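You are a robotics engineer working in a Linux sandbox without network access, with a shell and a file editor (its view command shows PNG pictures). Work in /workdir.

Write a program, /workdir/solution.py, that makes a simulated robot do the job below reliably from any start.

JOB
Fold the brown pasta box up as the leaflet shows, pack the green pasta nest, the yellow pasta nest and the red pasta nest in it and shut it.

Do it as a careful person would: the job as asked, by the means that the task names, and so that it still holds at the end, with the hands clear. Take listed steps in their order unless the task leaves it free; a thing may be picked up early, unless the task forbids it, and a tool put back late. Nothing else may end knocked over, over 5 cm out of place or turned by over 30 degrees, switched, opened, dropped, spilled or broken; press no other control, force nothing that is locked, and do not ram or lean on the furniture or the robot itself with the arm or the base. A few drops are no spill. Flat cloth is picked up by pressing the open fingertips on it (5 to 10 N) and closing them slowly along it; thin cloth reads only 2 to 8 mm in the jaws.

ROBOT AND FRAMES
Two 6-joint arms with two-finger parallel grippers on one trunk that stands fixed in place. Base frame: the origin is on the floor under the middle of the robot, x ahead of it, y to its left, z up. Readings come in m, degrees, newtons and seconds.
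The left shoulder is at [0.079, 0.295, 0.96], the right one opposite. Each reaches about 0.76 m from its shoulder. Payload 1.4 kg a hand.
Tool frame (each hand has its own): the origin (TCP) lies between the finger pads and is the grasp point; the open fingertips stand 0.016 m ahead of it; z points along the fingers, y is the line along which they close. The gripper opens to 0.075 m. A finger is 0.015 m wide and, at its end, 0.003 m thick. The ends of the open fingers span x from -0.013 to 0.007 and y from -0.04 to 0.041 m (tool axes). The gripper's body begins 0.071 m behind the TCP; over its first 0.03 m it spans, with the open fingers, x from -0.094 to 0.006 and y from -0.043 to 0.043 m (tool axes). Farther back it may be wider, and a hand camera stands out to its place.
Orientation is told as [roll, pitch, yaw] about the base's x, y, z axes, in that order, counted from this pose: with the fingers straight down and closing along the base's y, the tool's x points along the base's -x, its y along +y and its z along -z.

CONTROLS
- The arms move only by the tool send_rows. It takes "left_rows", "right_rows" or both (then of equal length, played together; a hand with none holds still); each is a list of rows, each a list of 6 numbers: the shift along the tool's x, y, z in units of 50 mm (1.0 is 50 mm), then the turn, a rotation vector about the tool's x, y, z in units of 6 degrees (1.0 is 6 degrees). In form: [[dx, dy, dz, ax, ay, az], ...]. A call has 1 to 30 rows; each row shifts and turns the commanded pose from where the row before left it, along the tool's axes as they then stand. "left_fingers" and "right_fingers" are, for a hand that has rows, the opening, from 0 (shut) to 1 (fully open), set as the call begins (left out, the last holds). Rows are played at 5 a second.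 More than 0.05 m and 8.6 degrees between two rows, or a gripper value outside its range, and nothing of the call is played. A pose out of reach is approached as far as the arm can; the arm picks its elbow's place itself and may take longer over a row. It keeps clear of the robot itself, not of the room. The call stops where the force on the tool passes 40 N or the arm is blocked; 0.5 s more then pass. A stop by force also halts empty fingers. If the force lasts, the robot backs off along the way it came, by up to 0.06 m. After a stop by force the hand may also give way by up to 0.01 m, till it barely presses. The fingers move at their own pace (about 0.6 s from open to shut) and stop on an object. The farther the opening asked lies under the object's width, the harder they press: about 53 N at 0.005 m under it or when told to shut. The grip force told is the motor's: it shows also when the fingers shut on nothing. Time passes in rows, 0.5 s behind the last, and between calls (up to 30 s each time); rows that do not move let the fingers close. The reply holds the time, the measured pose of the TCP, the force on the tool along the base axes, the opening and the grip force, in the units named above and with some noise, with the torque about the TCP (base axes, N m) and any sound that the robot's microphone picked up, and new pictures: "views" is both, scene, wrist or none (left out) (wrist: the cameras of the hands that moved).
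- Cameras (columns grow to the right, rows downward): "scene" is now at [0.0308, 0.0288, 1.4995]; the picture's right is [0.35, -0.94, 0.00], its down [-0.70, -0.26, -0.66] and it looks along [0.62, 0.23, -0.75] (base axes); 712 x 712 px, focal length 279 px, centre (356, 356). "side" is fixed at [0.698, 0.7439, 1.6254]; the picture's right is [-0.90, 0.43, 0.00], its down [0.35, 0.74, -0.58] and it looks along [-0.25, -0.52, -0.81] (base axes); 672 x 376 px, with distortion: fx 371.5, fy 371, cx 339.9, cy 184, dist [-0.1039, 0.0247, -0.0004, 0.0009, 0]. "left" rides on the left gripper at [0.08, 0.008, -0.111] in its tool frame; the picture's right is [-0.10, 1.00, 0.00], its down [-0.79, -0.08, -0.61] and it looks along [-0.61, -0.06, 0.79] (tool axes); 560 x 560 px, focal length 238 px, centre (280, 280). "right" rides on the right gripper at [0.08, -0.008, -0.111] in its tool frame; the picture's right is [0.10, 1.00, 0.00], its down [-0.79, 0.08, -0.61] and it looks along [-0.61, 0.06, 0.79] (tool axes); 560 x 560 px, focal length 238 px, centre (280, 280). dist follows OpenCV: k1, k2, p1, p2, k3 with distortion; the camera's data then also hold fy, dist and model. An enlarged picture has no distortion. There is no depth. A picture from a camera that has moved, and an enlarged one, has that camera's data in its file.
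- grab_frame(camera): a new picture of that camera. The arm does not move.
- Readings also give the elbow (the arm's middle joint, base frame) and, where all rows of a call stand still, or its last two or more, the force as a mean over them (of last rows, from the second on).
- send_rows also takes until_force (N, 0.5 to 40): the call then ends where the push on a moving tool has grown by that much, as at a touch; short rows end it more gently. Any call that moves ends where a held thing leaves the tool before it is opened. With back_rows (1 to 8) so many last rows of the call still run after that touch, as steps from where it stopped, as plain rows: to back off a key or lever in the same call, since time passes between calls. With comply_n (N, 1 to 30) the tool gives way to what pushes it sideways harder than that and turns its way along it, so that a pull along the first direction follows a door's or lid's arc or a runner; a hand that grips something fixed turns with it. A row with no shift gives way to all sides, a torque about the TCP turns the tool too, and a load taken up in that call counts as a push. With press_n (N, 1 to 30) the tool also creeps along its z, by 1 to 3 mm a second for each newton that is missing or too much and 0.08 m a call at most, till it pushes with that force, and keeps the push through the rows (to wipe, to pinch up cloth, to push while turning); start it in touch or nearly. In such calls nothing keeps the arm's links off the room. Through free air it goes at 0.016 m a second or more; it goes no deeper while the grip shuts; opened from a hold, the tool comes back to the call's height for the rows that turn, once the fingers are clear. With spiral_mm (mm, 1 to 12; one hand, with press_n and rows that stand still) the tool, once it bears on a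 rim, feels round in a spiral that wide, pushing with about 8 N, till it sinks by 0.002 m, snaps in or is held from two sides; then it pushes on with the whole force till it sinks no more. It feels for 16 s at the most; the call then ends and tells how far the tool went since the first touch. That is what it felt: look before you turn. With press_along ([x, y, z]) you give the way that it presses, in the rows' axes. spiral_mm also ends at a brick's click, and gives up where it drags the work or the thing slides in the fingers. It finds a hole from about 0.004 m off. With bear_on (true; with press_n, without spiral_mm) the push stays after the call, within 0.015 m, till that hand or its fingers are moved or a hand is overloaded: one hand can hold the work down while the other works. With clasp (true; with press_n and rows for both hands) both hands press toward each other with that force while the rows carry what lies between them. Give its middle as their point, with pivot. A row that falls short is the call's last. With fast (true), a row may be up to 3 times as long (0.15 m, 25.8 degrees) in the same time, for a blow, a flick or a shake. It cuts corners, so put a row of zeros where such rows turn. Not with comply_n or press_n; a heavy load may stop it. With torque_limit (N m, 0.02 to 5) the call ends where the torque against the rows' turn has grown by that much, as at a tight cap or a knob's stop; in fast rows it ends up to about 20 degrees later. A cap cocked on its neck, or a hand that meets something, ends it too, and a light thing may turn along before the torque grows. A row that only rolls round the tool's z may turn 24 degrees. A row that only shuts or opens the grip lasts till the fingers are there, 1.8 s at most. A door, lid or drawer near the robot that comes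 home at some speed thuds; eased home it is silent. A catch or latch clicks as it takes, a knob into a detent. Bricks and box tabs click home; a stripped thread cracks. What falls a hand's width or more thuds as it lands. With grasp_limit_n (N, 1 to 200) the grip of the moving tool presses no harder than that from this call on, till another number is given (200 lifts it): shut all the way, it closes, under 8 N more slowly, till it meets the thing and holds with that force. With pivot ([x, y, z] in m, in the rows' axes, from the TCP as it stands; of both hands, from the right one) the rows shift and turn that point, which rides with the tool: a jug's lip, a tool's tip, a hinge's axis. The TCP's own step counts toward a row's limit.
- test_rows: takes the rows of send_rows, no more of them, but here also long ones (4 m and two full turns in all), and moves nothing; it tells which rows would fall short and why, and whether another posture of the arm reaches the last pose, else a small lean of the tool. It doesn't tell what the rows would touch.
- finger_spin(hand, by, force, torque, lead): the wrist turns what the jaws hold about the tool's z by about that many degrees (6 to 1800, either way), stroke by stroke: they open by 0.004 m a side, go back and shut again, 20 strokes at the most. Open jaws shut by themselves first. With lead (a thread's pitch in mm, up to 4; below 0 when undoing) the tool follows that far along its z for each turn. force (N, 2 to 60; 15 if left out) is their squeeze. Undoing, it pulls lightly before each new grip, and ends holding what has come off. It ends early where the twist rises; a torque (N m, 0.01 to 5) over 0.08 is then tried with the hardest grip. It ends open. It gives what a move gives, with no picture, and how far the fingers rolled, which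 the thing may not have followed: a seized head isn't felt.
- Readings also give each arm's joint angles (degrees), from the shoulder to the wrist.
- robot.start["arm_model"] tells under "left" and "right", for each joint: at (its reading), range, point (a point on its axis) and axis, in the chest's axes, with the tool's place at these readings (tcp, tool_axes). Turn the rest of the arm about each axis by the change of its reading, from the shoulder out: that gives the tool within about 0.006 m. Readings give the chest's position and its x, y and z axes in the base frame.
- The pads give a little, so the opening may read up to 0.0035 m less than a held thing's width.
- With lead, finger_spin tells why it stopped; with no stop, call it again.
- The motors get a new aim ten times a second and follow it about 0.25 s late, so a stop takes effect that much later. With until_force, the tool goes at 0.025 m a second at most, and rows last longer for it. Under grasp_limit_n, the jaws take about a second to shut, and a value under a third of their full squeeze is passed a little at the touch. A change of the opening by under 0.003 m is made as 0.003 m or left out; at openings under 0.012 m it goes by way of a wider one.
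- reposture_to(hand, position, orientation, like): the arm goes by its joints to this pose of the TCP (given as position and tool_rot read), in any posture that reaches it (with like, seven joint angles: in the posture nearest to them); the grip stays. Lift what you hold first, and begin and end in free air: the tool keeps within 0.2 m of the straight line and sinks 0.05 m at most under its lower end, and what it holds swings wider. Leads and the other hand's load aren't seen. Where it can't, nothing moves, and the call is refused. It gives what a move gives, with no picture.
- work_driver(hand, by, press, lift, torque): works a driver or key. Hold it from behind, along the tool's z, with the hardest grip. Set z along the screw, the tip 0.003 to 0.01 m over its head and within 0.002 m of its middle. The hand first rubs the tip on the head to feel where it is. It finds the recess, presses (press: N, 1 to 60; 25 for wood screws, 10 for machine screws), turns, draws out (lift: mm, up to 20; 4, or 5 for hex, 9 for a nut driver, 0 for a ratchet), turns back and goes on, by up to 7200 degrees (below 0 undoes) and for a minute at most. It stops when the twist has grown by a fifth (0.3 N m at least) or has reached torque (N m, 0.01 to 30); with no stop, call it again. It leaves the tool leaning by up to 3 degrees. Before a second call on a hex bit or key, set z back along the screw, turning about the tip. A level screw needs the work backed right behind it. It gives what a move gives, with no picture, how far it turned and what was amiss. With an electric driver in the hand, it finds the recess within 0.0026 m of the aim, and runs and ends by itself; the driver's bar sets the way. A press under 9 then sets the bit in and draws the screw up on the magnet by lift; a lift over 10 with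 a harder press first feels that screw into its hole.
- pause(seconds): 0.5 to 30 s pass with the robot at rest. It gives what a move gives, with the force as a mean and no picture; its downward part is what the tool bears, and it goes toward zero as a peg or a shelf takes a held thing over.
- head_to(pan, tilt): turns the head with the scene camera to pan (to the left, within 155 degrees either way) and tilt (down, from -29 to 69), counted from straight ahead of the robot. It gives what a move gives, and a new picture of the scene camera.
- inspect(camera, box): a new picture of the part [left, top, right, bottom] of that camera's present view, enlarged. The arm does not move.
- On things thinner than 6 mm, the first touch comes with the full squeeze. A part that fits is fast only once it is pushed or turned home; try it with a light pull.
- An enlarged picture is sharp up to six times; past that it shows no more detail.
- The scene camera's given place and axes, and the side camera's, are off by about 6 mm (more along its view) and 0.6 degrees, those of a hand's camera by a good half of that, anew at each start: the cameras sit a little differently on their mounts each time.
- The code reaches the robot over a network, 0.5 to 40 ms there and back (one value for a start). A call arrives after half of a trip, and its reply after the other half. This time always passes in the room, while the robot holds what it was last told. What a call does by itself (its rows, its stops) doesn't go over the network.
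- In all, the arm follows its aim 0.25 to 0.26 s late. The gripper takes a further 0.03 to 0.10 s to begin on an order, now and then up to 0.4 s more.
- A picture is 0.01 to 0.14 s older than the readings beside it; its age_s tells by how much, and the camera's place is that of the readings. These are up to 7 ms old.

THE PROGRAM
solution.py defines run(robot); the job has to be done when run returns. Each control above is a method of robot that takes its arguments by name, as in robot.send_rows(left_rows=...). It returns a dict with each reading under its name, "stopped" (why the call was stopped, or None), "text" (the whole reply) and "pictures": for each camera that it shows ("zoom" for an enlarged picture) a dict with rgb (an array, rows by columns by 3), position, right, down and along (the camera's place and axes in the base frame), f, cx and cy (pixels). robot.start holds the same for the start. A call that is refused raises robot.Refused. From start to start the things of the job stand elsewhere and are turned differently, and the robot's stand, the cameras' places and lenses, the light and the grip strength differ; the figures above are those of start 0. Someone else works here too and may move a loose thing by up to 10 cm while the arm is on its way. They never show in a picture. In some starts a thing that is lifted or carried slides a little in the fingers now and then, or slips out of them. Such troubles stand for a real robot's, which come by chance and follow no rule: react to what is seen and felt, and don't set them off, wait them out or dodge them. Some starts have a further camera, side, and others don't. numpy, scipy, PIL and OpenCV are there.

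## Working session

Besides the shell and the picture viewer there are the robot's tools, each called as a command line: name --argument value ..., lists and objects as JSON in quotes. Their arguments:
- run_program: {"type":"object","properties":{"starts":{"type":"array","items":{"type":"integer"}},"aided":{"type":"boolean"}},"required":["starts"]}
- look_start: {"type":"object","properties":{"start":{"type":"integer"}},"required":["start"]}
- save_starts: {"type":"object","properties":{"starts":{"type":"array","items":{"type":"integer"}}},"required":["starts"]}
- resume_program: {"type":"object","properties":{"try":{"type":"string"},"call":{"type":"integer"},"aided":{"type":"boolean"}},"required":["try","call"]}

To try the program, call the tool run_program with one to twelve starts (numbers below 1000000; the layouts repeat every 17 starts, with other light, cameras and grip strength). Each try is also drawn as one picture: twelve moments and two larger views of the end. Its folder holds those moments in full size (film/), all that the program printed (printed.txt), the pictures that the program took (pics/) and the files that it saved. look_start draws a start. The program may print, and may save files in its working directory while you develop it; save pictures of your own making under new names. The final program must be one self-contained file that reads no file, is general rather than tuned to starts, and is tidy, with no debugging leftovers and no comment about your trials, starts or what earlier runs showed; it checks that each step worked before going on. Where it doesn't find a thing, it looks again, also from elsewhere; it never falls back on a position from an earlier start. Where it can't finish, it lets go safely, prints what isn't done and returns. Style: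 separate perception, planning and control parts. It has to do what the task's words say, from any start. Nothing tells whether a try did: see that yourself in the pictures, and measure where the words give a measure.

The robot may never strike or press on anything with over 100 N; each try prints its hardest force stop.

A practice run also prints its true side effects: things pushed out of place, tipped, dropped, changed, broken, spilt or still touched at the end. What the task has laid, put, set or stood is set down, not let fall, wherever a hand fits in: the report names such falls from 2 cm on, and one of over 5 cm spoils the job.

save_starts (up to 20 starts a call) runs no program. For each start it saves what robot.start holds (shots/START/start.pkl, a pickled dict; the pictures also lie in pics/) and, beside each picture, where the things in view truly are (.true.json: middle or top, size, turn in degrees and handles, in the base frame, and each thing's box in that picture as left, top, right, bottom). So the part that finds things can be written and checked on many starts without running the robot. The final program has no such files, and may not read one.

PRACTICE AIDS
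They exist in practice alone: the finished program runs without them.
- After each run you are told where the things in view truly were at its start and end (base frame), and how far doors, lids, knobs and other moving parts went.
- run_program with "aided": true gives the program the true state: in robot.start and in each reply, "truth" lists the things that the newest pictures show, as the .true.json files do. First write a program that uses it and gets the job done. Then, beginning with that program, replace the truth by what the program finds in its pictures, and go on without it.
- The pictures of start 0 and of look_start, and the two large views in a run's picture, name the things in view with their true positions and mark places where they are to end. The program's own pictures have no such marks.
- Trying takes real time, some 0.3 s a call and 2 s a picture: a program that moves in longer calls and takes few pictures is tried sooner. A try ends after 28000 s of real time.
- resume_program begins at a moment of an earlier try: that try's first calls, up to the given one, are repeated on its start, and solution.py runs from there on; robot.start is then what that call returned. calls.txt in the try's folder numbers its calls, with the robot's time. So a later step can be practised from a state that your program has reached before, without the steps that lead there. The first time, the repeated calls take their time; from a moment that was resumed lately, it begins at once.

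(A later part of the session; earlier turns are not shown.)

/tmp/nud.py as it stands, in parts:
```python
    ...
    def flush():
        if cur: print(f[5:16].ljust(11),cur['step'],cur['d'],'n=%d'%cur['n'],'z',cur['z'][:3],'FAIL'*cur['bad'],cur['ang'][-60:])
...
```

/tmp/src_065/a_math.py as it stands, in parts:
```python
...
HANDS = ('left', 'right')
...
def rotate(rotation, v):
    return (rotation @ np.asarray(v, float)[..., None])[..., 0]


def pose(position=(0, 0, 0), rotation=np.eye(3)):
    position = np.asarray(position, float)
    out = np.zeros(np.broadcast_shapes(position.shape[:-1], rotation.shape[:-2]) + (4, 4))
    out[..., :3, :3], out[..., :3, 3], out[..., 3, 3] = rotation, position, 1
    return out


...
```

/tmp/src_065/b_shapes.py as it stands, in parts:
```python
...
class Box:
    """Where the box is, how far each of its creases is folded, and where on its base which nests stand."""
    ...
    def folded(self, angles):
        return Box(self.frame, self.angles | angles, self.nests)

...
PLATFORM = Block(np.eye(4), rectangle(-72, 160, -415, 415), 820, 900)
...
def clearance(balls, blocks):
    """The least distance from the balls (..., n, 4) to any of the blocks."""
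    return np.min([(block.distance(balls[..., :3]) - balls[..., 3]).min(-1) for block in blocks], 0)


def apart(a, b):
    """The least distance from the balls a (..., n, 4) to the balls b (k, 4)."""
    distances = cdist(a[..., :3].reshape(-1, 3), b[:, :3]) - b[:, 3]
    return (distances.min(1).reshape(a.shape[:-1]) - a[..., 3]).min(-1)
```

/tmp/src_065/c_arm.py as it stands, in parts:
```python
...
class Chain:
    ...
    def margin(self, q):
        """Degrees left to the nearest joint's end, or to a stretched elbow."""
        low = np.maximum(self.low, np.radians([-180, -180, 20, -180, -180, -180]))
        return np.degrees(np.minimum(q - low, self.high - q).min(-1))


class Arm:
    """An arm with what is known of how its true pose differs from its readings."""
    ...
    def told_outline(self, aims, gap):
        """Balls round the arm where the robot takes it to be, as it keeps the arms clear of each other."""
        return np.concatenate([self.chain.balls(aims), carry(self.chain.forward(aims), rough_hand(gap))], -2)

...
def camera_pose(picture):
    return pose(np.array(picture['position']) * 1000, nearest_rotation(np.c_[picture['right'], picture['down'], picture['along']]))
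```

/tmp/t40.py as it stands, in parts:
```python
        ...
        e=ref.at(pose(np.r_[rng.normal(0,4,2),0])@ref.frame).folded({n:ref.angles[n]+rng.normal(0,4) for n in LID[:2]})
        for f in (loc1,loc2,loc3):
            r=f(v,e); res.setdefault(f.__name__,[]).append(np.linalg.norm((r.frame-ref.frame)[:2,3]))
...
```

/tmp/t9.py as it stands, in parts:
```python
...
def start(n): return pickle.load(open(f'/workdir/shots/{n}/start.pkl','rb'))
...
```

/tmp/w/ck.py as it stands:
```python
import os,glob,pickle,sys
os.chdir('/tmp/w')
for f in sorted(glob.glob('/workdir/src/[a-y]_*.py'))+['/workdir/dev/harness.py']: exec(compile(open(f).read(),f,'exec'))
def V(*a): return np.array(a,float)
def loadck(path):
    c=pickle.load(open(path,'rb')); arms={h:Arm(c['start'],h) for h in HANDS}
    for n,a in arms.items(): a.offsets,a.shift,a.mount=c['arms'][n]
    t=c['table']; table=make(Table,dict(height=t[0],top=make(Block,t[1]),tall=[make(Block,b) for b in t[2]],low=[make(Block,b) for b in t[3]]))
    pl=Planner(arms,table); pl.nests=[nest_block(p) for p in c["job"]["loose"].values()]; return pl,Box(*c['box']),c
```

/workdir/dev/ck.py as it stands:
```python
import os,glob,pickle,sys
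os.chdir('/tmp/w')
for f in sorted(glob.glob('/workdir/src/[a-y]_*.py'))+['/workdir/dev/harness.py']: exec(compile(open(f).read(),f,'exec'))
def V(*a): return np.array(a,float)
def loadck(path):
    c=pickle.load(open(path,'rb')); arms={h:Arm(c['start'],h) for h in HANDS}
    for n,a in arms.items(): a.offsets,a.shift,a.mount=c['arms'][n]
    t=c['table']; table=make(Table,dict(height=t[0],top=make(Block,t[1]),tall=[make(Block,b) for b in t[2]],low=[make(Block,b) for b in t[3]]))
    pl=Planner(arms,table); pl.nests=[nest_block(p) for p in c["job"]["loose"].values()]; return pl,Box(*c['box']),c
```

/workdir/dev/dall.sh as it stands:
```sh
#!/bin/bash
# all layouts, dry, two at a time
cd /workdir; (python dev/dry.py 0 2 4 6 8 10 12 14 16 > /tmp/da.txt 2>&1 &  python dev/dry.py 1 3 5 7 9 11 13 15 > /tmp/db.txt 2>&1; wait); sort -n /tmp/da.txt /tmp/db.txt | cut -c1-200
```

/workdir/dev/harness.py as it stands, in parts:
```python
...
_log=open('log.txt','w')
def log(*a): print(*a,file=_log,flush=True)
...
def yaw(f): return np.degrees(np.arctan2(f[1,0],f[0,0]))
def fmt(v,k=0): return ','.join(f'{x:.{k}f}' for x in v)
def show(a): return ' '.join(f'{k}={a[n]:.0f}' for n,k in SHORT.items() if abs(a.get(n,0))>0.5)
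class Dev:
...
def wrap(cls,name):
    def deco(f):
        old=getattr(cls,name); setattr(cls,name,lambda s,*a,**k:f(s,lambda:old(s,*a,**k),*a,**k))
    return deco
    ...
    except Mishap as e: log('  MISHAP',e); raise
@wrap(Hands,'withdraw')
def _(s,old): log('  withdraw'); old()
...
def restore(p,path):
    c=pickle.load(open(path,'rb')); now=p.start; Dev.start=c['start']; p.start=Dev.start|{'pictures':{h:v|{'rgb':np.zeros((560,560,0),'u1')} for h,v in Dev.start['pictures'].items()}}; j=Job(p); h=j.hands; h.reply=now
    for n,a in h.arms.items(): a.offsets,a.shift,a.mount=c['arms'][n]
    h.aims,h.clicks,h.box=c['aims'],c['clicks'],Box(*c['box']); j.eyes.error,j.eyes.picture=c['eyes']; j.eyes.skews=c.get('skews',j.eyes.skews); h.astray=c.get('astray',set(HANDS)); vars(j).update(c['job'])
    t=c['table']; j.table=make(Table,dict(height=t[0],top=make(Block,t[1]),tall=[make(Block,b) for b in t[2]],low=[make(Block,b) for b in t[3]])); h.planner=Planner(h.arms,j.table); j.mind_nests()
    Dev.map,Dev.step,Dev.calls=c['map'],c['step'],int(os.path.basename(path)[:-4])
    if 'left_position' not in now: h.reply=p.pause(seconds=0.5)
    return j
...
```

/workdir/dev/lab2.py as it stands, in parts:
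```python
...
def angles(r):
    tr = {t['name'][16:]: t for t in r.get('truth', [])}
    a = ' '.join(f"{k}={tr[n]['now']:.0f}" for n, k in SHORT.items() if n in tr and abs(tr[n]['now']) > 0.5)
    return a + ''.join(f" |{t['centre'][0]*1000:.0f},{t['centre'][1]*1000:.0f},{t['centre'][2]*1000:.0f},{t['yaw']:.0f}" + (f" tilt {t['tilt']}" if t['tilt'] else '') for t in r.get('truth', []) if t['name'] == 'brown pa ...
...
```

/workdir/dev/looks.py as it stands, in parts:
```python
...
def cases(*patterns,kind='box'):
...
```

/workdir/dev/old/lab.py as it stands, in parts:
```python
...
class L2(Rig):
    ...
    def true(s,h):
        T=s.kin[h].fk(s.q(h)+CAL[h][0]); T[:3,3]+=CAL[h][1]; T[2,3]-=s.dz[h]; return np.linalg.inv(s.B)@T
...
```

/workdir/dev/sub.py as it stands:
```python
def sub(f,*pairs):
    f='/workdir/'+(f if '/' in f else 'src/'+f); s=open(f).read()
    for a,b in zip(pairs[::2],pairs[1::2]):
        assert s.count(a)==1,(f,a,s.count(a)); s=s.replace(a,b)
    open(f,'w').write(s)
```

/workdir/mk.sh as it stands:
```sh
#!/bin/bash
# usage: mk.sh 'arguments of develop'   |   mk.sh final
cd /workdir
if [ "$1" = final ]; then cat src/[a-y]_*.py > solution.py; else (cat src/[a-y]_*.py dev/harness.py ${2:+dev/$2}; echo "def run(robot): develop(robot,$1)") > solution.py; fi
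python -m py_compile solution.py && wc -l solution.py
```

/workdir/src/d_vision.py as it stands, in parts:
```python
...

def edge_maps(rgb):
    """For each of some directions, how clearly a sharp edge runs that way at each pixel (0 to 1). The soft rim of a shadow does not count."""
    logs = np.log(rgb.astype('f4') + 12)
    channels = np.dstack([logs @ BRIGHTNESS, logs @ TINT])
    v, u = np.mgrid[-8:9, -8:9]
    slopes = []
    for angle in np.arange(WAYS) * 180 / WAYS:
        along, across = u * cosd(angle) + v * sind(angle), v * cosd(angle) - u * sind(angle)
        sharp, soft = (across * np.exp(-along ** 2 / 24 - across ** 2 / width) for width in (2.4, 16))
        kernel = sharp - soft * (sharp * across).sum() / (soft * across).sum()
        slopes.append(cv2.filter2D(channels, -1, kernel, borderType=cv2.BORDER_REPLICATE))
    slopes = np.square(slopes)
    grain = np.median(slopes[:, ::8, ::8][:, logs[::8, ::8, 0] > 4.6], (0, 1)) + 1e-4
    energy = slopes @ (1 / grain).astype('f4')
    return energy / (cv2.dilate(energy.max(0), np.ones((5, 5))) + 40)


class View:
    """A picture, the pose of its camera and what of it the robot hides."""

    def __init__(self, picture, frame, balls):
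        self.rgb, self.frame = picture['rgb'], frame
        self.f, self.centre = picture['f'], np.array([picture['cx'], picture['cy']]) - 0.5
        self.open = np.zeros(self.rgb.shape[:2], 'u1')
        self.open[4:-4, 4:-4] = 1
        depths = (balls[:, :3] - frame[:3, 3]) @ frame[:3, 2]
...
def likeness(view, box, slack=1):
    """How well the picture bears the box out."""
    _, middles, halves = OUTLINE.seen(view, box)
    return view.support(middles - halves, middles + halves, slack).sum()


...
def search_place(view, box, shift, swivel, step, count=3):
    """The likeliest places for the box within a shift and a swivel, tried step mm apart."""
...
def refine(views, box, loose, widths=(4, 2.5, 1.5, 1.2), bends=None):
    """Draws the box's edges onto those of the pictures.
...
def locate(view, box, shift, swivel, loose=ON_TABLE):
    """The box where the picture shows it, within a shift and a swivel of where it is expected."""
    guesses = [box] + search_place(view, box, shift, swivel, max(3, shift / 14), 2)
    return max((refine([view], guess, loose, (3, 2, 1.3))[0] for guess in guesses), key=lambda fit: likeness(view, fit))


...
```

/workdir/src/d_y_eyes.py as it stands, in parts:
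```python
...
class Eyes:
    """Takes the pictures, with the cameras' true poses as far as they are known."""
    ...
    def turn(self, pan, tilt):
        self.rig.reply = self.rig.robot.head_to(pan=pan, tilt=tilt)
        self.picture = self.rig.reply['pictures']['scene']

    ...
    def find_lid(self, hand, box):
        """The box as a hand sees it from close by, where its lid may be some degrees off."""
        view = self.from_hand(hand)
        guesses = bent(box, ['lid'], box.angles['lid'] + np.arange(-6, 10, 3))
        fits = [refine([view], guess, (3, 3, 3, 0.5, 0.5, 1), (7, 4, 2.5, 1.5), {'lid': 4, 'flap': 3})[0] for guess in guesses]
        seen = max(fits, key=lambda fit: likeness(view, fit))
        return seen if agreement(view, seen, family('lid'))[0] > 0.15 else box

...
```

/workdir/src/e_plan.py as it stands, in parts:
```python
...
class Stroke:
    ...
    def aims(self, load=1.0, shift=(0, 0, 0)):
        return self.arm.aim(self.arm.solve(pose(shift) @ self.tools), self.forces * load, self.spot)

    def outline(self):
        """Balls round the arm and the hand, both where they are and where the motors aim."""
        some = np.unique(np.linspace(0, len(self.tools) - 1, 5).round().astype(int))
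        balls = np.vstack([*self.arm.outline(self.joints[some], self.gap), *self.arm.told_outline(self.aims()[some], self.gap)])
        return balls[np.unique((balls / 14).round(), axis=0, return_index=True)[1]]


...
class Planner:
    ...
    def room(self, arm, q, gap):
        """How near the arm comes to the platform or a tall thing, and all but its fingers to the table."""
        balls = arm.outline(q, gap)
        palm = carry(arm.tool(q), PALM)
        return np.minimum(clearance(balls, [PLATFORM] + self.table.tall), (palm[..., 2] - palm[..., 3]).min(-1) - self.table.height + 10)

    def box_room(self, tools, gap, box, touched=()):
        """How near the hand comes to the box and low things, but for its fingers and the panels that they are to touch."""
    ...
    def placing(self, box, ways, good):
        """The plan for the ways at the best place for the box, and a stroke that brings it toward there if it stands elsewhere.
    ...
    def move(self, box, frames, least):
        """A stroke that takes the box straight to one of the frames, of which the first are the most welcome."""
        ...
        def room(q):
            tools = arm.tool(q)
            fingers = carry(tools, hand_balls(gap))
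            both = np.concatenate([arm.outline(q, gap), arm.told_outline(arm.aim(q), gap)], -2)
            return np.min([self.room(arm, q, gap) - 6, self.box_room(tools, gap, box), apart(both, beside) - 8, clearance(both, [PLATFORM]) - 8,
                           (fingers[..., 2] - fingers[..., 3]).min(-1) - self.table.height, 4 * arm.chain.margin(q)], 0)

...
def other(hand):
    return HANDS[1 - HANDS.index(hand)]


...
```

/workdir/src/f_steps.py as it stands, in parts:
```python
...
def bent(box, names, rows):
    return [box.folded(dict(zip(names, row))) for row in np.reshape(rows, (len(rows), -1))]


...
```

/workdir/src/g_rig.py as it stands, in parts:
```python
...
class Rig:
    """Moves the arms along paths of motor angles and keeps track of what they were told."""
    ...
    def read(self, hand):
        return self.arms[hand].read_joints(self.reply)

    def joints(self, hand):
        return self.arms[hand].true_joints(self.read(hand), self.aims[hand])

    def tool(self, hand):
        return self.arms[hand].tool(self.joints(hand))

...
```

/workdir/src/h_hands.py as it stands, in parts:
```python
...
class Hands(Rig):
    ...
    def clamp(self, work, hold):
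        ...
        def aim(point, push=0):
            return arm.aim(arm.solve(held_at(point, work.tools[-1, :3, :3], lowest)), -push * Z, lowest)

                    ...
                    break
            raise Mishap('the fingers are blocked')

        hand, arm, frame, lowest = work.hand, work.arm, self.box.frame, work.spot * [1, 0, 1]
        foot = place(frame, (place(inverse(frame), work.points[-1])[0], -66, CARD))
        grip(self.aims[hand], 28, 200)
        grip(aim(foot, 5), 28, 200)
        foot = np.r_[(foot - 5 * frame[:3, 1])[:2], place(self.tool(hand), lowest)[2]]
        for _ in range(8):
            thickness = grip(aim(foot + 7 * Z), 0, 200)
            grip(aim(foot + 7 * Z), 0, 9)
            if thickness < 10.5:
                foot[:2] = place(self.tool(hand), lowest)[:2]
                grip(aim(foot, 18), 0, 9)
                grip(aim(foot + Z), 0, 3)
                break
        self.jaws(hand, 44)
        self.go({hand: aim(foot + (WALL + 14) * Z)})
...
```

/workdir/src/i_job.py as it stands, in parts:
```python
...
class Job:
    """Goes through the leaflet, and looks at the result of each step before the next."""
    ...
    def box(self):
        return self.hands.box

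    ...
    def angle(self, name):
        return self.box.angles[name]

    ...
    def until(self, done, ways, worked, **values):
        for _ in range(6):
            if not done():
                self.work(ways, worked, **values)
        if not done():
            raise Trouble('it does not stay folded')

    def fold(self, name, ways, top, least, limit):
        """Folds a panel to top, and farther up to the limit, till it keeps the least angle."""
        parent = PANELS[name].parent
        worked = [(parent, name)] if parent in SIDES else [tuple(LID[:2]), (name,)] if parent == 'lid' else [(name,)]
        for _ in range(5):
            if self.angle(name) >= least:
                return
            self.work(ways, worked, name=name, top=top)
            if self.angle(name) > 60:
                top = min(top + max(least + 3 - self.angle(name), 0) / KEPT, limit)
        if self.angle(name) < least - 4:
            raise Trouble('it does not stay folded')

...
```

```bash
cd /workdir; python - <<'E'
exec(open('/workdir/dev/sub.py').read())
sub('d_vision.py',
'''    """The box where the picture shows it, within a shift and a swivel of where it is expected."""
    guesses = [box] + search_place(view, box, shift, swivel, max(3, shift / 14), 2)
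    return max((refine([view], guess, loose, (3, 2, 1.3))[0] for guess in guesses), key=lambda fit: likeness(view, fit))
''','''    """The box where the picture shows it, within a shift and a swivel of where it is expected. A raised lid may sway."""
    sways, bends = ((0, -4, 4), {'back wall': 3, 'lid': 3}) if box.angles['back wall'] > 20 else ((0,), {})
    shapes = bent(box, ['back wall'], box.angles['back wall'] + np.array(sways))
    guesses = [box] + [guess for shape in shapes for guess in search_place(view, shape, shift, swivel, max(3, shift / 14), 2)]
    return max((refine([view], guess, loose, (4.5, 3, 2, 1.3), bends)[0] for guess in guesses), key=lambda fit: likeness(view, fit))
''')
E
sed -i 's/for f in (loc1,loc2,loc3)/for f in (loc1,)/' /tmp/t40.py; (python /tmp/t40.py 065_start17 & python /tmp/t40.py 065_start19; wait)
cat > /tmp/t41.py <<'E'
import sys; A=sys.argv[1:]; sys.argv=sys.argv[:1]
exec(open('/workdir/dev/ck.py').read()); import json
for N in A:
    S=pickle.load(open(f'/workdir/shots/{N}/start.pkl','rb')); p=S['pictures']['scene']; r=Rig(type('R',(),{'start':S})); v=View(p,camera_pose(p),np.vstack([r.outline(h) for h in HANDS]))
    pan=S['head pan, tilt'][0]; g=search_place(v,Box(pose(rotate(turn(Z,pan),(420,50,750)))),280,180,14)
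    fits=[refine([v],x,(20,20,6,0.6,0.6,5))[0] for x in g]; ls=[likeness(v,f) for f in fits]; b=fits[np.argmax(ls)]
    T=json.load(open(glob.glob(f'/workdir/shots/{N}/pics/*scene.true.json')[0])); T=T if isinstance(T,list) else T['things']; t=[x for x in T if x['name']=='brown pasta box'][0]
    print(N,fmt(b.frame[:2,3]-np.array(t['centre'][:2])*1000),round(yaw(b.frame)-t['yaw']),fmt(ls),end=' | ')
E
(python /tmp/t41.py 0 2 4 6 8 10 12 14 16 >/tmp/a.txt 2>&1 & python /tmp/t41.py 1 3 5 7 9 11 13 15 > /tmp/b.txt 2>&1; wait); cat /tmp/a.txt; echo; cat /tmp/b.txt
```

```text
loc1 36 0.0 [0.2 0.4 1.9]
loc1 90 0.06 [0.4 0.6 6.2]
0 1,6 1 258,133,168 | 2 -4,1 -1 259,125,151 | 4 -94,-179 7 227,-8,64 | 6 10,4 1 309,124,111 | 8 2,0 0 333,125,135 | 10 7,-9 0 368,36,134 | 12 49,-41 -179 127,180,151 | 14 10,4 0 199,79,87 | 16 109,-203 3 118,54,113 | 
1 0,-1 -1 0,0,201 | 3 -11,-1 0 372,92,95 | 5 -3,4 0 395,255,131 | 7 -6,8 0 378,21,35 | 9 6,3 0 180,90,286 | 11 -6,-1 0 472,105,122 | 13 -2,-8 0 222,113,57 | 15 4,7 0 254,127,127 | 
```

```bash
cd /workdir; python - <<'E'
s=open('/tmp/src_065/d_vision.py').read(); open('/tmp/k0.py','w').write(s[s.index('def edge_maps'):s.index('class View')])
s=open('/tmp/t41.py').read().replace("import json\n","import json\nif os.environ.get('X'): exec(open(os.environ['X']).read())\n"); open('/tmp/t41.py','w').write(s)
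E
export X=/tmp/k0.py; (python /tmp/t41.py 0 2 4 6 8 10 12 14 16 >/tmp/a.txt 2>&1 & python /tmp/t41.py 1 3 5 7 9 11 13 15 > /tmp/b.txt 2>&1; wait); cat /tmp/a.txt; echo; cat /tmp/b.txt; echo; ls runs | grep -E '^05[45]'; ls runs/065_start17/pics | head -5; head -8 runs/065_start17/calls.txt; ls runs/054_start*/ | head
```

```text
0 1,6 1 262,97,141 | 2 -3,1 -1 250,112,90 | 4 -81,-179 1 172,76,76 | 6 9,4 1 302,85,76 | 8 2,0 0 315,122,69 | 10 7,-8 0 379,54,78 | 12 48,-42 -179 88,125,-15 | 14 10,4 1 198,51,63 | 16 -8,6 1 220,32,23 | 
1 -0,-1 -1 242,41,0 | 3 -11,-1 0 382,108,101 | 5 -3,4 0 394,231,72 | 7 -6,8 0 395,41,-37 | 9 6,3 0 73,295,155 | 11 -6,-1 0 457,123,123 | 13 -2,-8 0 217,61,37 | 15 4,7 0 261,115,115 | 
054_start1
054_start11
054_start12
054_start13
054_start15
054_start16
054_start4
054_start5
054_start6
054_start7
054_start8
054_start9
055_start0
055_start14
055_start3
055_start9
000_left.json
000_left.png
000_right.json
000_right.png
000_scene.json
1 2.4 s send_rows
2 3.5 s head_to
3 6.5 s inspect
4 13.7 s send_rows
5 13.7 s grab_frame
6 18.4 s send_rows
7 18.4 s grab_frame
8 22.3 s send_rows
runs/054_start1/:
calls.txt
data.pkl
film
film.png
log.txt
pics
printed.txt
solution.py
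```

```bash
cd /workdir; ls runs/065_start17/pics | sed -n 5,10p; cat runs/065_start17/pics/*1_scene.json | head -c 600; echo; ls runs/054_start1/pics; cat > /tmp/t42.py <<'E'
import sys; A=sys.argv[1:]; sys.argv=sys.argv[:1]
exec(open('/workdir/dev/ck.py').read()); import json
if os.environ.get('X'): exec(open(os.environ['X']).read())
for d in sorted(x for a in A for x in glob.glob('/workdir/runs/'+a)):
    N=int(d.split('start')[1])%17; S=pickle.load(open(f'/workdir/shots/{N}/start.pkl','rb'))
    fs=sorted(glob.glob(d+'/pics/*_scene.png'))
    if len(fs)<2: continue
    p=json.load(open(fs[1][:-3]+'json')); p['rgb']=cv2.imread(fs[1])[...,::-1].copy()
    v=View(p,camera_pose(p),np.vstack([Arm(S,h).outline(Arm.REST,75) for h in HANDS]))
    g=search_place(v,Box(pose(rotate(turn(Z,3),(420,50,750)))),280,180,14)
    fits=[refine([v],x,(20,20,6,0.6,0.6,5))[0] for x in g]; ls=[likeness(v,f) for f in fits]; b=fits[np.argmax(ls)]
    T=json.load(open(glob.glob(f'/workdir/shots/{N}/pics/*scene.true.json')[0])); T=T if isinstance(T,list) else T['things']; t=[x for x in T if x['name']=='brown pasta box'][0]
    e=np.linalg.norm(b.frame[:2,3]-np.array(t['centre'][:2])*1000)
    print(d.split('start')[1],f'e{e:.0f}/{round(yaw(b.frame)-t["yaw"])}',fmt(ls),end=' | ')
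E
(python /tmp/t42.py '054*' '055*' '065*' '064_start24' >/tmp/a.txt 2>&1 & X=/tmp/k0.py python /tmp/t42.py '054*' '055*' '065*' 064_start24 > /tmp/b.txt 2>&1; wait); tail -c 1500 /tmp/a.txt; echo; tail -c 1500 /tmp/b.txt
```

```text
000_scene.json
000_scene.png
000_side.json
000_side.png
002_scene.json
002_scene.png

000_left.json
000_left.png
000_right.json
000_right.png
000_scene.json
000_scene.png
000_side.json
000_side.png
002_scene.json
002_scene.png
1 e1/-1 318,180,115 | 11 e5/0 526,273,273 | 12 e13/0 305,218,122 | 13 e8/0 333,210,104 | 15 e8/0 420,246,246 | 16 e10/1 318,173,94 | 4 e12/1 344,104,104 | 5 e5/0 358,253,150 | 6 e11/1 375,201,92 | 7 e10/0 472,249,133 | 8 e2/0 384,209,131 | 9 e7/0 388,227,133 | 0 e6/1 306,164,85 | 14 e11/1 259,125,53 | 3 e12/0 433,228,228 | 9 e7/0 383,223,134 | 24 e5/0 368,161,106 | 14 e11/1 259,125,53 | 17 e7/0 433,245,94 | 19 e6/-1 348,198,116 | 28 e6/0 344,91,98 | 
1 e1/-1 348,185,72 | 11 e5/0 511,250,250 | 12 e12/0 284,139,61 | 13 e8/0 338,192,-23 | 15 e8/0 420,200,200 | 16 e9/1 317,159,9 | 4 e12/1 348,153,153 | 5 e5/0 366,192,91 | 6 e11/1 361,176,35 | 7 e10/0 483,224,-68 | 8 e2/0 378,189,49 | 9 e7/0 365,194,72 | 0 e6/1 318,151,-20 | 14 e11/1 253,128,76 | 3 e11/0 438,210,210 | 9 e7/0 359,188,70 | 24 e4/0 375,148,-39 | 14 e11/1 253,128,76 | 17 e7/0 426,235,-55 | 19 e6/-1 340,181,31 | 28 e6/0 348,162,162 | cat: 'runs/065_start17/pics/*1_scene.json': No such file or directory
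```

```bash
cd /workdir; cat > /tmp/t43.py <<'E'
exec(open('/workdir/dev/ck.py').read())
for p in ('065_start17/ck/532','065_start17/ck/508','065_start19/ck/478'):
    try: pl,box,c=loadck(f'/workdir/runs/{p}.pkl')
    except FileNotFoundError: print(os.listdir('/workdir/runs/065_start19/ck')); continue
    for b in (box,box.folded({'back wall':52,'lid':52,'flap':40})):
        t=time.time(); plan,move=pl.placing(b,shutting_ways,1.6); print(p,show(b.angles)[-35:],plan and [(k.manner,k.hand,round(k.cost,1)) for k in plan],move and fmt(move.boxes[-1].frame[:2,3]),round(time.time()-t))
E
sed -n '/def plan(self/,/def standing/p' src/e_plan.py | head -12; python /tmp/t43.py; dev/dall.sh
```

```text
    def plan(self, box, ways):
        """The best strokes for the ways: a hold and some works for the other hand, or one work alone."""
        holds, *works = ways(box)
        if holds is not None:
            return self.pair(holds, works)
        stroke = self.single(works[0])
        return stroke and [stroke]

    def standing_room(self, box, frames):
065_start17/ck/532 =81 I=98 B=52 D=53 P=28 lw=95 rw=93 [('shut', 'left', np.float64(0.0)), ('hold', 'right', np.float64(0.8)), ('hold', 'right', np.float64(0.5))] None 0
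065_start17/ck/532 =81 I=98 B=52 D=52 P=40 lw=95 rw=93 [('shut', 'left', np.float64(0.0)), ('hold', 'right', np.float64(1.0)), ('hold', 'right', np.float64(0.5))] None 0
065_start17/ck/508 T=81 I=98 B=44 D=7 P=49 lw=96 rw=94 [('shut', 'left', np.float64(0.1)), ('hold', 'right', np.float64(0.9)), ('hold', 'right', np.float64(0.5))] None 0
065_start17/ck/508 =81 I=98 B=52 D=52 P=40 lw=96 rw=94 [('shut', 'left', np.float64(0.0)), ('hold', 'right', np.float64(1.0)), ('hold', 'right', np.float64(0.5))] None 0
065_start19/ck/478 T=81 I=98 B=43 D=8 P=47 lw=93 rw=96 [('shut', 'left', np.float64(0.5)), ('hold', 'right', np.float64(0.1)), ('hold', 'right', np.float64(0.1))] None 0
065_start19/ck/478 =81 I=98 B=52 D=52 P=40 lw=93 rw=96 [('shut', 'left', np.float64(0.1)), ('hold', 'right', np.float64(0.1)), ('hold', 'right', np.float64(0.1))] None 0
0 calls 350 real 49: [16 shutting the lid] DONE t=808 cpu=49; 
1 calls 326 real 36: [16 shutting the lid] DONE t=749 cpu=36; 
2 calls 327 real 37: [16 shutting the lid] DONE t=743 cpu=85; 
3 calls 333 real 41: [16 shutting the lid] DONE t=782 cpu=77; 
4 calls 351 real 51: [16 shutting the lid] DONE t=812 cpu=136; 
5 calls 347 real 44: [16 shutting the lid] DONE t=792 cpu=120; 
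6 calls 337 real 38: [16 shutting the lid] DONE t=771 cpu=173; 
7 calls 343 real 42: [16 shutting the lid] DONE t=800 cpu=162; 
8 calls 344 real 41: [5 the left back ear] MISHAP the left hand finds no way; [5 the left back ear] withdraw; [5 the left back ear] MISHAP the left hand finds no way; [5 the left back ear] withdraw; [
9 calls 333 real 33: [16 shutting the lid] DONE t=757 cpu=195; 
10 calls 341 real 38: [16 shutting the lid] DONE t=782 cpu=251; 
11 calls 336 real 37: [16 shutting the lid] DONE t=778 cpu=232; 
12 calls 317 real 25: [16 shutting the lid] DONE t=714 cpu=276; 
13 calls 343 real 39: [16 shutting the lid] DONE t=802 cpu=271; 
14 calls 352 real 37: [16 shutting the lid] DONE t=800 cpu=312; 
15 calls 351 real 55: [16 shutting the lid] DONE t=820 cpu=325; 
16 calls 374 real 41: [16 shutting the lid] DONE t=854 cpu=353; 
```

```bash
cd /workdir; awk '/== 5/{f=1} /== 6/{f=0} f' /tmp/dry8.txt | grep -v '^     \.' | sed 's/stale.*//' | cut -c1-170 | head -30; grep -c "no way" /tmp/dry8.txt; tail -2 /tmp/dry8.txt | cut -c1-100
```

```text
== 5 the left back ear t=212
  PLAN hold:r1.7 z(25,14,-96)x(-9,3,-2) push:l0.6 z(1,-7,-100)x(8,6,-0)
     push
  MISHAP the left hand finds no way
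  withdraw
  PLAN hold:r1.7 z(25,14,-96)x(-9,3,-2) push:l0.6 z(1,-7,-100)x(8,6,-0)
     push
  MISHAP the left hand finds no way
  withdraw
  PLAN lug:l0.1 z(0,-16,-99)x(-0,10,-2) 470,75 60
     lug
  PLAN hold:l0.3 z(-42,-24,-87)x(2,9,-3) push:r0.3 z(41,-0,-91)x(2,-10,1) set:r0.1 z(1,-7,-100)x(-2,-10,1)
     push
     set
2
     . 343 l -0,46,111 F0,0,0 R0 g75 || 
DONE t=783 cpu=214
```

```bash
cd /workdir; cat > /tmp/x1.py <<'E'
@wrap(Hands,'way')
def _(s,old,hand,goal,gap,beside):
    try: return old()
    except Mishap:
        arm=s.arms[hand]; P=s.planner
        for q in (s.joints(hand)[None],goal[None]):
            both=np.concatenate([arm.outline(q,gap),arm.told_outline(arm.aim(q),gap)],-2)
            print(np.degrees(q).round(),P.room(arm,q,gap),P.box_room(arm.tool(q),gap,s.box),apart(both,beside),clearance(both,[PLATFORM]),arm.chain.margin(q))
        print(np.degrees(s.joints(other(hand))).round(),fmt(s.box.frame[:2,3]),yaw(s.box.frame)); raise
E
X=/tmp/x1.py A='last=5' python dev/dry.py 8
```

```text
[[-32. -14. 101.  74.  48. -80.]] [92.4] [334.8] [324.7] [92.4] [14.2]
[[ 62.  33. 109.  35.  93. -18.]] [24.6] [11.9] [29.7] [24.6] [52.8]
[38. 55. 73. 42. 77. -5.] 390,75 60.440661883749556
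[[-32. -14. 101.  74.  48. -80.]] [92.4] [334.8] [324.7] [92.4] [14.2]
[[ 62.  33. 109.  35.  93. -18.]] [24.6] [11.9] [29.7] [24.6] [52.8]
[38. 55. 73. 42. 77. -5.] 390,75 60.440661883749556
8 calls 119 real 32: [5 the left back ear] MISHAP the left hand finds no way; [5 the left back ear] withdraw; [5 the left back ear] MISHAP the left hand finds no way; [5 the left back ear] withdraw; [5 the left back ear] DONE t=279 cpu=31; 
```

```bash
cd /workdir; python - <<'E'
exec(open('/workdir/dev/sub.py').read())
sub('i_job.py',"        for _ in range(6):\n            if not done():","        for _ in range(8):\n            if not done():","        for _ in range(5):\n            if self.angle(name) >= least:","        for _ in range(8):\n            if self.angle(name) >= least:")
sub('dev/harness.py',"@wrap(Hands,'withdraw')","""@wrap(Rig,'resync')
def _(s,old):
    a=set(s.astray); lag=lambda:[fmt(np.degrees(s.read(h)-s.aims[h]),1) for h in sorted(a)]; b=lag(); t=Dev.t; old()
    if a: log('  resync',b,'>',lag(),s.astray,f'{Dev.t-t:.1f}s')
@wrap(Hands,'withdraw')""","; j=Job(p)\n    Dev.job","; j=Job(p); j.hands.astray=set(HANDS)\n    Dev.job")
E
cat > /tmp/t44.py <<'E'
import sys; sys.argv=sys.argv[:1]
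exec(open('/workdir/dev/looks.py').read())
c=cases('065_start17')[-8]; v=c['views']()[1]; e=Eyes(None); e.from_hand=lambda h:v; Dev.view=v; b=c['truth']; print(show(b.angles)); print(show(e.find_lid('left',b).angles)); _log.flush(); print(open('/tmp/w/log.txt').read())
E
python /tmp/t44.py; ./mk.sh 'truth="big"'
```

```text
L=89 R=89 lf=89 rf=89 lb=89 rb=89 F=89 T=80 I=98 B=52 D=52 P=31 lw=95 rw=93
L=89 R=89 lf=89 rf=89 lb=89 rb=89 F=89 T=80 I=98 B=52 D=53 P=30 lw=95 rw=93
    lid plan 42,207 seen 43,203 true 42,207 q=0.55

2449 solution.py
```

run_program --starts '[18,20,21,22]' --aided true

```text
start 18: the program ran to its end; ended at 1136 s after 533 calls; force stops 0; side effects: none; picture: runs/066_start18/film.png
truly, at the start (base frame, m): brown pasta box middle [0.357, 0.104, 0.751], turned 45.0 degrees; green pasta nest middle [0.549, -0.174, 0.771], turned -36.0 degrees; brown pasta box inside top [0.356, 0.106, 0.753], turned 45.0 degrees; yellow pasta nest middle [0.602, -0.101, 0.771], turned 14.0 degrees; red pasta nest middle [0.655, -0.029, 0.771], turned 64.0 degrees; brown pasta box back wall middle [0.286, 0.176, 0.751], turned to -0.0 degrees (shut 90.0, open 0.0); brown pasta box lid middle [0.218, 0.243, 0.751], turned to 0.0 degrees (shut 90.0, open 0.0); brown pasta box right back ear middle [0.368, 0.257, 0.751], turned to 0.0 degrees (shut 90.0, open 0.0); brown pasta box left back ear middle [0.204, 0.093, 0.751], turned to 0.0 degrees (shut 90.0, open 0.0); brown pasta box right side middle [0.439, 0.186, 0.751], turned to 0.0 degrees (shut 90.0, open 0.0); brown pasta box left side middle [0.275, 0.022, 0.751], turned to 0.0 degrees (shut 90.0, open 0.0); brown pasta box right lid wing middle [0.29, 0.32, 0.751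], turned to 0.0 degrees (shut 90.0, open 0.0); brown pasta box left lid wing middle [0.141, 0.171, 0.751], turned to 0.0 degrees (shut 90.0, open 0.0); brown pasta box front wall middle [0.428, 0.033, 0.751], turned to -0.0 degrees (shut 90.0, open 0.0); brown pasta box lid flap middle [0.154, 0.307, 0.751], turned to 0.0 degrees (shut 90.0, open 0.0); brown pasta box wall top middle [0.447, 0.014, 0.751], turned to -0.0 degrees (shut 90.0, open 0.0)
truly, at the end (base frame, m): brown pasta box middle [0.483, 0.082, 0.751], turned 45.0 degrees; green pasta nest middle [0.523, 0.098, 0.765], turned -36.0 degrees; brown pasta box inside top [0.482, 0.083, 0.753], turned 45.0 degrees; yellow pasta nest middle [0.454, 0.106, 0.765], turned -1.0 degrees; red pasta nest middle [0.46, 0.033, 0.765], turned 64.0 degrees; box leaflet middle [0.475, 0.461, 0.883], turned -48.0 degrees; brown pasta box right back ear middle [0.476, 0.179, 0.776], turned to 90.2 degrees (shut 90.0, open 0.0); brown pasta box back wall middle [0.428, 0.136, 0.776], turned to 87.6 degrees (shut 90.0, open 0.0); brown pasta box left back ear middle [0.385, 0.087, 0.776], turned to 90.0 degrees (shut 90.0, open 0.0); brown pasta box right lid wing middle [0.541, 0.148, 0.778], turned to 88.9 degrees (shut 90.0, open 0.0); brown pasta box lid middle [0.478, 0.087, 0.796], turned to 95.0 degrees (shut 90.0, open 0.0); brown pasta box right side middle [0.547, 0.147, 0.776], turned to 89.7 degrees (shut 90.0, open 0.0)
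truly, parts that move: brown pasta box back wall turns from 90 (shut) to 0 (open) degrees: -0 at the start, -0.1 to 90.7 on the way, 87.6 at the end; brown pasta box lid turns from 90 (shut) to 0 (open) degrees: 0 at the start, 0 to 95.1 on the way, 95 at the end; brown pasta box right back ear turns from 90 (shut) to 0 (open) degrees: 0 at the start, -3.6 to 165.4 on the way, 90.2 at the end; brown pasta box left back ear turns from 90 (shut) to 0 (open) degrees: 0 at the start, -4.5 to 163.6 on the way, 90 at the end; brown pasta box right side turns from 90 (shut) to 0 (open) degrees: 0 at the start, 0 to 136.2 on the way, 89.7 at the end; brown pasta box left side turns from 90 (shut) to 0 (open) degrees: 0 at the start, 0 to 136.7 on the way, 89.2 at the end; brown pasta box right lid wing turns from 90 (shut) to 0 (open) degrees: 0 at the start, 0 to 154.4 on the way, 88.9 at the end; brown pasta box left lid wing turns from 90 (shut) to 0 (open) degrees: 0 at the start, 0 to 160.5 on the way, 93 at the end

start 20: the program ran to its end; ended at 1369 s after 654 calls; force stops 0; side effects: none; picture: runs/066_start20/film.png
truly, at the start (base frame, m): brown pasta box middle [0.476, 0.171, 0.751], turned 0.0 degrees; green pasta nest middle [0.352, -0.139, 0.771], turned -95.0 degrees; brown pasta box inside top [0.476, 0.173, 0.753], turned 0.0 degrees; yellow pasta nest middle [0.442, -0.148, 0.771], turned -45.0 degrees; red pasta nest middle [0.531, -0.156, 0.771], turned 5.0 degrees; brown pasta box left side middle [0.36, 0.171, 0.751], turned to 0.0 degrees (shut 90.0, open 0.0); brown pasta box left front ear middle [0.36, 0.069, 0.751], turned to -0.0 degrees (shut 90.0, open 0.0); brown pasta box left back ear middle [0.361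, 0.271, 0.751], turned to 0.0 degrees (shut 90.0, open 0.0); brown pasta box front wall middle [0.476, 0.07, 0.751], turned to -0.0 degrees (shut 90.0, open 0.0); brown pasta box wall top middle [0.476, 0.043, 0.751], turned to -0.0 degrees (shut 90.0, open 0.0); brown pasta box inner wall middle [0.476, 0.016, 0.751], turned to 0.0 degrees (shut 90.0, open 0.0); brown pasta box back wall middle [0.476, 0.272, 0.751], turned to -0.0 degrees (shut 90.0, open 0.0); brown pasta box left lid wing middle [0.371, 0.371, 0.751], turned to 0.0 degrees (shut 90.0, open 0.0); brown pasta box right side middle [0.592, 0.171, 0.751], turned to 0.0 degrees (shut 90.0, open 0.0); brown pasta box right front ear middle [0.592, 0.069, 0.751], turned to -0.0 degrees (shut 90.0, open 0.0); brown pasta box lid middle [0.476, 0.367, 0.751], turned to 0.0 degrees (shut 90.0, open 0.0)
truly, at the end (base frame, m): brown pasta box middle [0.427, 0.091, 0.752], turned 0.0 degrees; green pasta nest middle [0.352, -0.139, 0.771], turned -95.0 degrees; brown pasta box inside top [0.427, 0.092, 0.753], turned 0.0 degrees; yellow pasta nest middle [0.442, -0.148, 0.771], turned -45.0 degrees; red pasta nest middle [0.531, -0.156, 0.771], turned 5.0 degrees; brown pasta box left lid wing middle [0.321, 0.29, 0.752], turned to 0.2 degrees (shut 90.0, open 0.0); brown pasta box lid flap middle [0.427, 0.378, 0.752], turned to 0.0 degrees (shut 90.0, open 0.0); brown pasta box lid middle [0.427, 0.287, 0.752], turned to -0.1 degrees (shut 90.0, open 0.0); brown pasta box left back ear middle [0.354, 0.163, 0.783], turned to 92.1 degrees (shut 90.0, open 0.0); brown pasta box back wall middle [0.427, 0.192, 0.752], turned to 0.1 degrees (shut 90.0, open 0.0); brown pasta box right lid wing middle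 [0.532, 0.29, 0.752], turned to 0.1 degrees (shut 90.0, open 0.0); brown pasta box right back ear middle [0.499, 0.163, 0.782], turned to 92.4 degrees (shut 90.0, open 0.0); brown pasta box left side middle [0.328, 0.091, 0.774], turned to 72.1 degrees (shut 90.0, open 0.0); pasta board middle [0.442, -0.148, 0.754], turned -95.0 degrees
truly, parts that move: brown pasta box left side turns from 90 (shut) to 0 (open) degrees: 0 at the start, 0 to 131.8 on the way, 72.1 at the end; brown pasta box left front ear turns from 90 (shut) to 0 (open) degrees: -0 at the start, -0 to 131.1 on the way, 75.1 at the end; brown pasta box left back ear turns from 90 (shut) to 0 (open) degrees: 0 at the start, 0 to 160.2 on the way, 92.1 at the end; brown pasta box front wall turns from 90 (shut) to 0 (open) degrees: -0 at the start, -0.1 to 75.5 on the way, 33.9 at the end; brown pasta box wall top turns from 90 (shut) to 0 (open) degrees: -0 at the start, -0 to 145.8 on the way, 65.1 at the end; brown pasta box inner wall turns from 90 (shut) to 0 (open) degrees: 0 at the start, -5.7 to 14.6 on the way, -0.7 at the end; brown pasta box back wall turns from 90 (shut) to 0 (open) degrees: -0 at the start, -0.1 to 4 on the way, 0.1 at the end; brown pasta box left lid wing turns from 90 (shut) to 0 (open) degrees: 0 at the start, 0 to 0.2 on the way, 0.2 at the end

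start 21: the program ran to its end; ended at 317 s after 137 calls; force stops 6, the hardest at 124 N; side effects: none; picture: runs/066_start21/film.png
truly, at the start (base frame, m): brown pasta box middle [0.476, 0.171, 0.751], turned 0.0 degrees; green pasta nest middle [0.359, -0.146, 0.771], turned -85.0 degrees; brown pasta box inside top [0.476, 0.173, 0.753], turned 0.0 degrees; yellow pasta nest middle [0.448, -0.137, 0.771], turned -35.0 degrees; red pasta nest middle [0.538, -0.129, 0.771], turned 15.0 degrees; brown pasta box left side middle [0.36, 0.171, 0.751], turned to 0.0 degrees (shut 90.0, open 0.0); brown pasta box left front ear middle [0.36, 0.069, 0.751], turned to -0.0 degrees (shut 90.0, open 0.0); brown pasta box left back ear middle [0.361, 0.271, 0.751], turned to 0.0 degrees (shut 90.0, open 0.0); brown pasta box front wall middle [0.476, 0.07, 0.751], turned to -0.0 degrees (shut 90.0, open 0.0); pasta board middle [0.448, -0.137, 0.754], turned -85.0 degrees; brown pasta box wall top middle [0.476, 0.043, 0.751], turned to -0.0 degrees (shut 90.0, open 0.0); brown pasta box inner wall middle [0.476, 0.016, 0.751], turned to 0.0 degrees (shut 90.0, open 0.0); brown pasta box back wall middle [0.476, 0.272, 0.751], turned to -0.0 degrees (shut 90.0, open 0.0); brown pasta box left lid wing middle [0.371, 0.371, 0.751], turned to 0.0 degrees (shut 90.0, open 0.0); brown pasta box right side middle [0.592, 0.171, 0.751], turned to 0.0 degrees (shut 90.0, open 0.0); brown pasta box right front ear middle [0.592, 0.069, 0.751], turned to -0.0 degrees (shut 90.0, open 0.0)
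truly, at the end (base frame, m): brown pasta box middle [0.45, 0.173, 0.752], turned -2.0 degrees; green pasta nest middle [0.359, -0.146, 0.771], turned -85.0 degrees; brown pasta box inside top [0.451, 0.175, 0.753], turned -2.0 degrees; yellow pasta nest middle [0.448, -0.137, 0.771], turned -35.0 degrees; red pasta nest middle [0.538, -0.129, 0.771], turned 15.0 degrees; brown pasta box left back ear middle [0.357, 0.277, 0.775], turned to -1.2 degrees (shut 90.0, open 0.0); brown pasta box left lid wing middle [0.353, 0.377, 0.752], turned to 0.0 degrees (shut 90.0, open 0.0); brown pasta box lid middle [0.458, 0.369, 0.752], turned to -0.0 degrees (shut 90.0, open 0.0); brown pasta box back wall middle [0.454, 0.274, 0.752], turned to 0.0 degrees (shut 90.0, open 0.0); brown pasta box left side middle [0.354, 0.177, 0.775], turned to 77.6 degrees (shut 90.0, open 0.0); brown pasta box lid flap middle [0.462, 0.46, 0.752], turned to 0.0 degrees (shut 90.0, open 0.0); brown pasta box right lid wing middle [0.564, 0.368, 0.752], turned to 0.0 degrees (shut 90.0, open 0.0); brown pasta box right back ear middle [0.57, 0.269, 0.755], turned to 1.1 degrees (shut 90.0, open 0.0); pasta board middle [0.448, -0.137, 0.754], turned -85.0 degrees; brown pasta box left front ear middle [0.349, 0.075, 0.775], turned to -1.1 degrees (shut 90.0, open 0.0); brown pasta box right side middle [0.566, 0.169, 0.755], turned to 7.5 degrees (shut 90.0, open 0.0)
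truly, parts that move: brown pasta box left side turns from 90 (shut) to 0 (open) degrees: 0 at the start, 0 to 135.7 on the way, 77.6 at the end; brown pasta box left front ear turns from 90 (shut) to 0 (open) degrees: -0 at the start, -2.6 to -0 on the way, -1.1 at the end; brown pasta box left back ear turns from 90 (shut) to 0 (open) degrees: 0 at the start, -2.6 to 0 on the way, -1.2 at the end; brown pasta box front wall turns from 90 (shut) to 0 (open) degrees: -0 at the start, -0 to -0 on the way, 0 at the end; brown pasta box wall top turns from 90 (shut) to 0 (open) degrees: -0 at the start, -0 to -0 on the way, 0 at the end; brown pasta box inner wall turns from 90 (shut) to 0 (open) degrees: 0 at the start, 0 to 0 on the way, -0 at the end; brown pasta box back wall turns from 90 (shut) to 0 (open) degrees: -0 at the start, -0 to -0 on the way, 0 at the end; brown pasta box left lid wing turns from 90 (shut) to 0 (open) degrees: 0 at the start, 0 to 0 on the way, 0 at the end

start 22: the program ran to its end; ended at 1195 s after 545 calls; force stops 0; side effects: none; picture: runs/066_start22/film.png
truly, at the start (base frame, m): brown pasta box middle [0.357, 0.104, 0.751], turned 45.0 degrees; green pasta nest middle [0.534, -0.176, 0.771], turned -40.0 degrees; brown pasta box inside top [0.356, 0.105, 0.753], turned 45.0 degrees; yellow pasta nest middle [0.591, -0.107, 0.771], turned 10.0 degrees; red pasta nest middle [0.648, -0.037, 0.771], turned 60.0 degrees; brown pasta box back wall middle [0.286, 0.175, 0.751], turned to -0.0 degrees (shut 90.0, open 0.0); brown pasta box left side middle [0.275, 0.022, 0.751], turned to 0.0 degrees (shut 90.0, open 0.0); brown pasta box left back ear middle [0.204, 0.093, 0.751], turned to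 0.0 degrees (shut 90.0, open 0.0); brown pasta box front wall middle [0.428, 0.033, 0.751], turned to -0.0 degrees (shut 90.0, open 0.0); brown pasta box right side middle [0.439, 0.186, 0.751], turned to 0.0 degrees (shut 90.0, open 0.0); brown pasta box left front ear middle [0.348, -0.05, 0.751], turned to -0.0 degrees (shut 90.0, open 0.0); brown pasta box wall top middle [0.448, 0.014, 0.751], turned to -0.0 degrees (shut 90.0, open 0.0); brown pasta box right back ear middle [0.368, 0.257, 0.751], turned to 0.0 degrees (shut 90.0, open 0.0); brown pasta box lid middle [0.218, 0.243, 0.751], turned to 0.0 degrees (shut 90.0, open 0.0); brown pasta box inner wall middle [0.467, -0.006, 0.751], turned to 0.0 degrees (shut 90.0, open 0.0); brown pasta box left lid wing middle [0.141, 0.171, 0.751], turned to 0.0 degrees (shut 90.0, open 0.0)
truly, at the end (base frame, m): brown pasta box middle [0.479, 0.074, 0.751], turned 45.0 degrees; green pasta nest middle [0.52, 0.087, 0.765], turned -36.0 degrees; brown pasta box inside top [0.478, 0.076, 0.753], turned 45.0 degrees; yellow pasta nest middle [0.445, 0.096, 0.765], turned 5.0 degrees; red pasta nest middle [0.461, 0.026, 0.765], turned 66.0 degrees; box leaflet middle [0.49, 0.466, 0.883], turned -45.0 degrees; brown pasta box right back ear middle [0.473, 0.172, 0.776], turned to 90.2 degrees (shut 90.0, open 0.0); brown pasta box back wall middle [0.424, 0.129, 0.776], turned to 87.6 degrees (shut 90.0, open 0.0); brown pasta box left back ear middle [0.382, 0.08, 0.776], turned to 90.6 degrees (shut 90.0, open 0.0); brown pasta box lid middle [0.474, 0.079, 0.796], turned to 95.0 degrees (shut 90.0, open 0.0); brown pasta box right lid wing middle [0.537, 0.139, 0.778], turned to 91.0 degrees (shut 90.0,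 open 0.0); brown pasta box right side middle [0.544, 0.139, 0.776], turned to 89.7 degrees (shut 90.0, open 0.0)
truly, parts that move: brown pasta box back wall turns from 90 (shut) to 0 (open) degrees: -0 at the start, -0.1 to 90.6 on the way, 87.6 at the end; brown pasta box left side turns from 90 (shut) to 0 (open) degrees: 0 at the start, 0 to 136.5 on the way, 89.1 at the end; brown pasta box left back ear turns from 90 (shut) to 0 (open) degrees: 0 at the start, -4 to 165.6 on the way, 90.6 at the end; brown pasta box front wall turns from 90 (shut) to 0 (open) degrees: -0 at the start, -0 to 92.1 on the way, 89.5 at the end; brown pasta box right side turns from 90 (shut) to 0 (open) degrees: 0 at the start, 0 to 137.2 on the way, 89.7 at the end; brown pasta box left front ear turns from 90 (shut) to 0 (open) degrees: -0 at the start, -4.1 to 138.5 on the way, 89.6 at the end; brown pasta box wall top turns from 90 (shut) to 0 (open) degrees: -0 at the start, -0 to 97.7 on the way, 80.7 at the end; brown pasta box right back ear turns from 90 (shut) to 0 (open) degrees: 0 at the start, -5.5 to 153 on the way, 90.2 at the end
```

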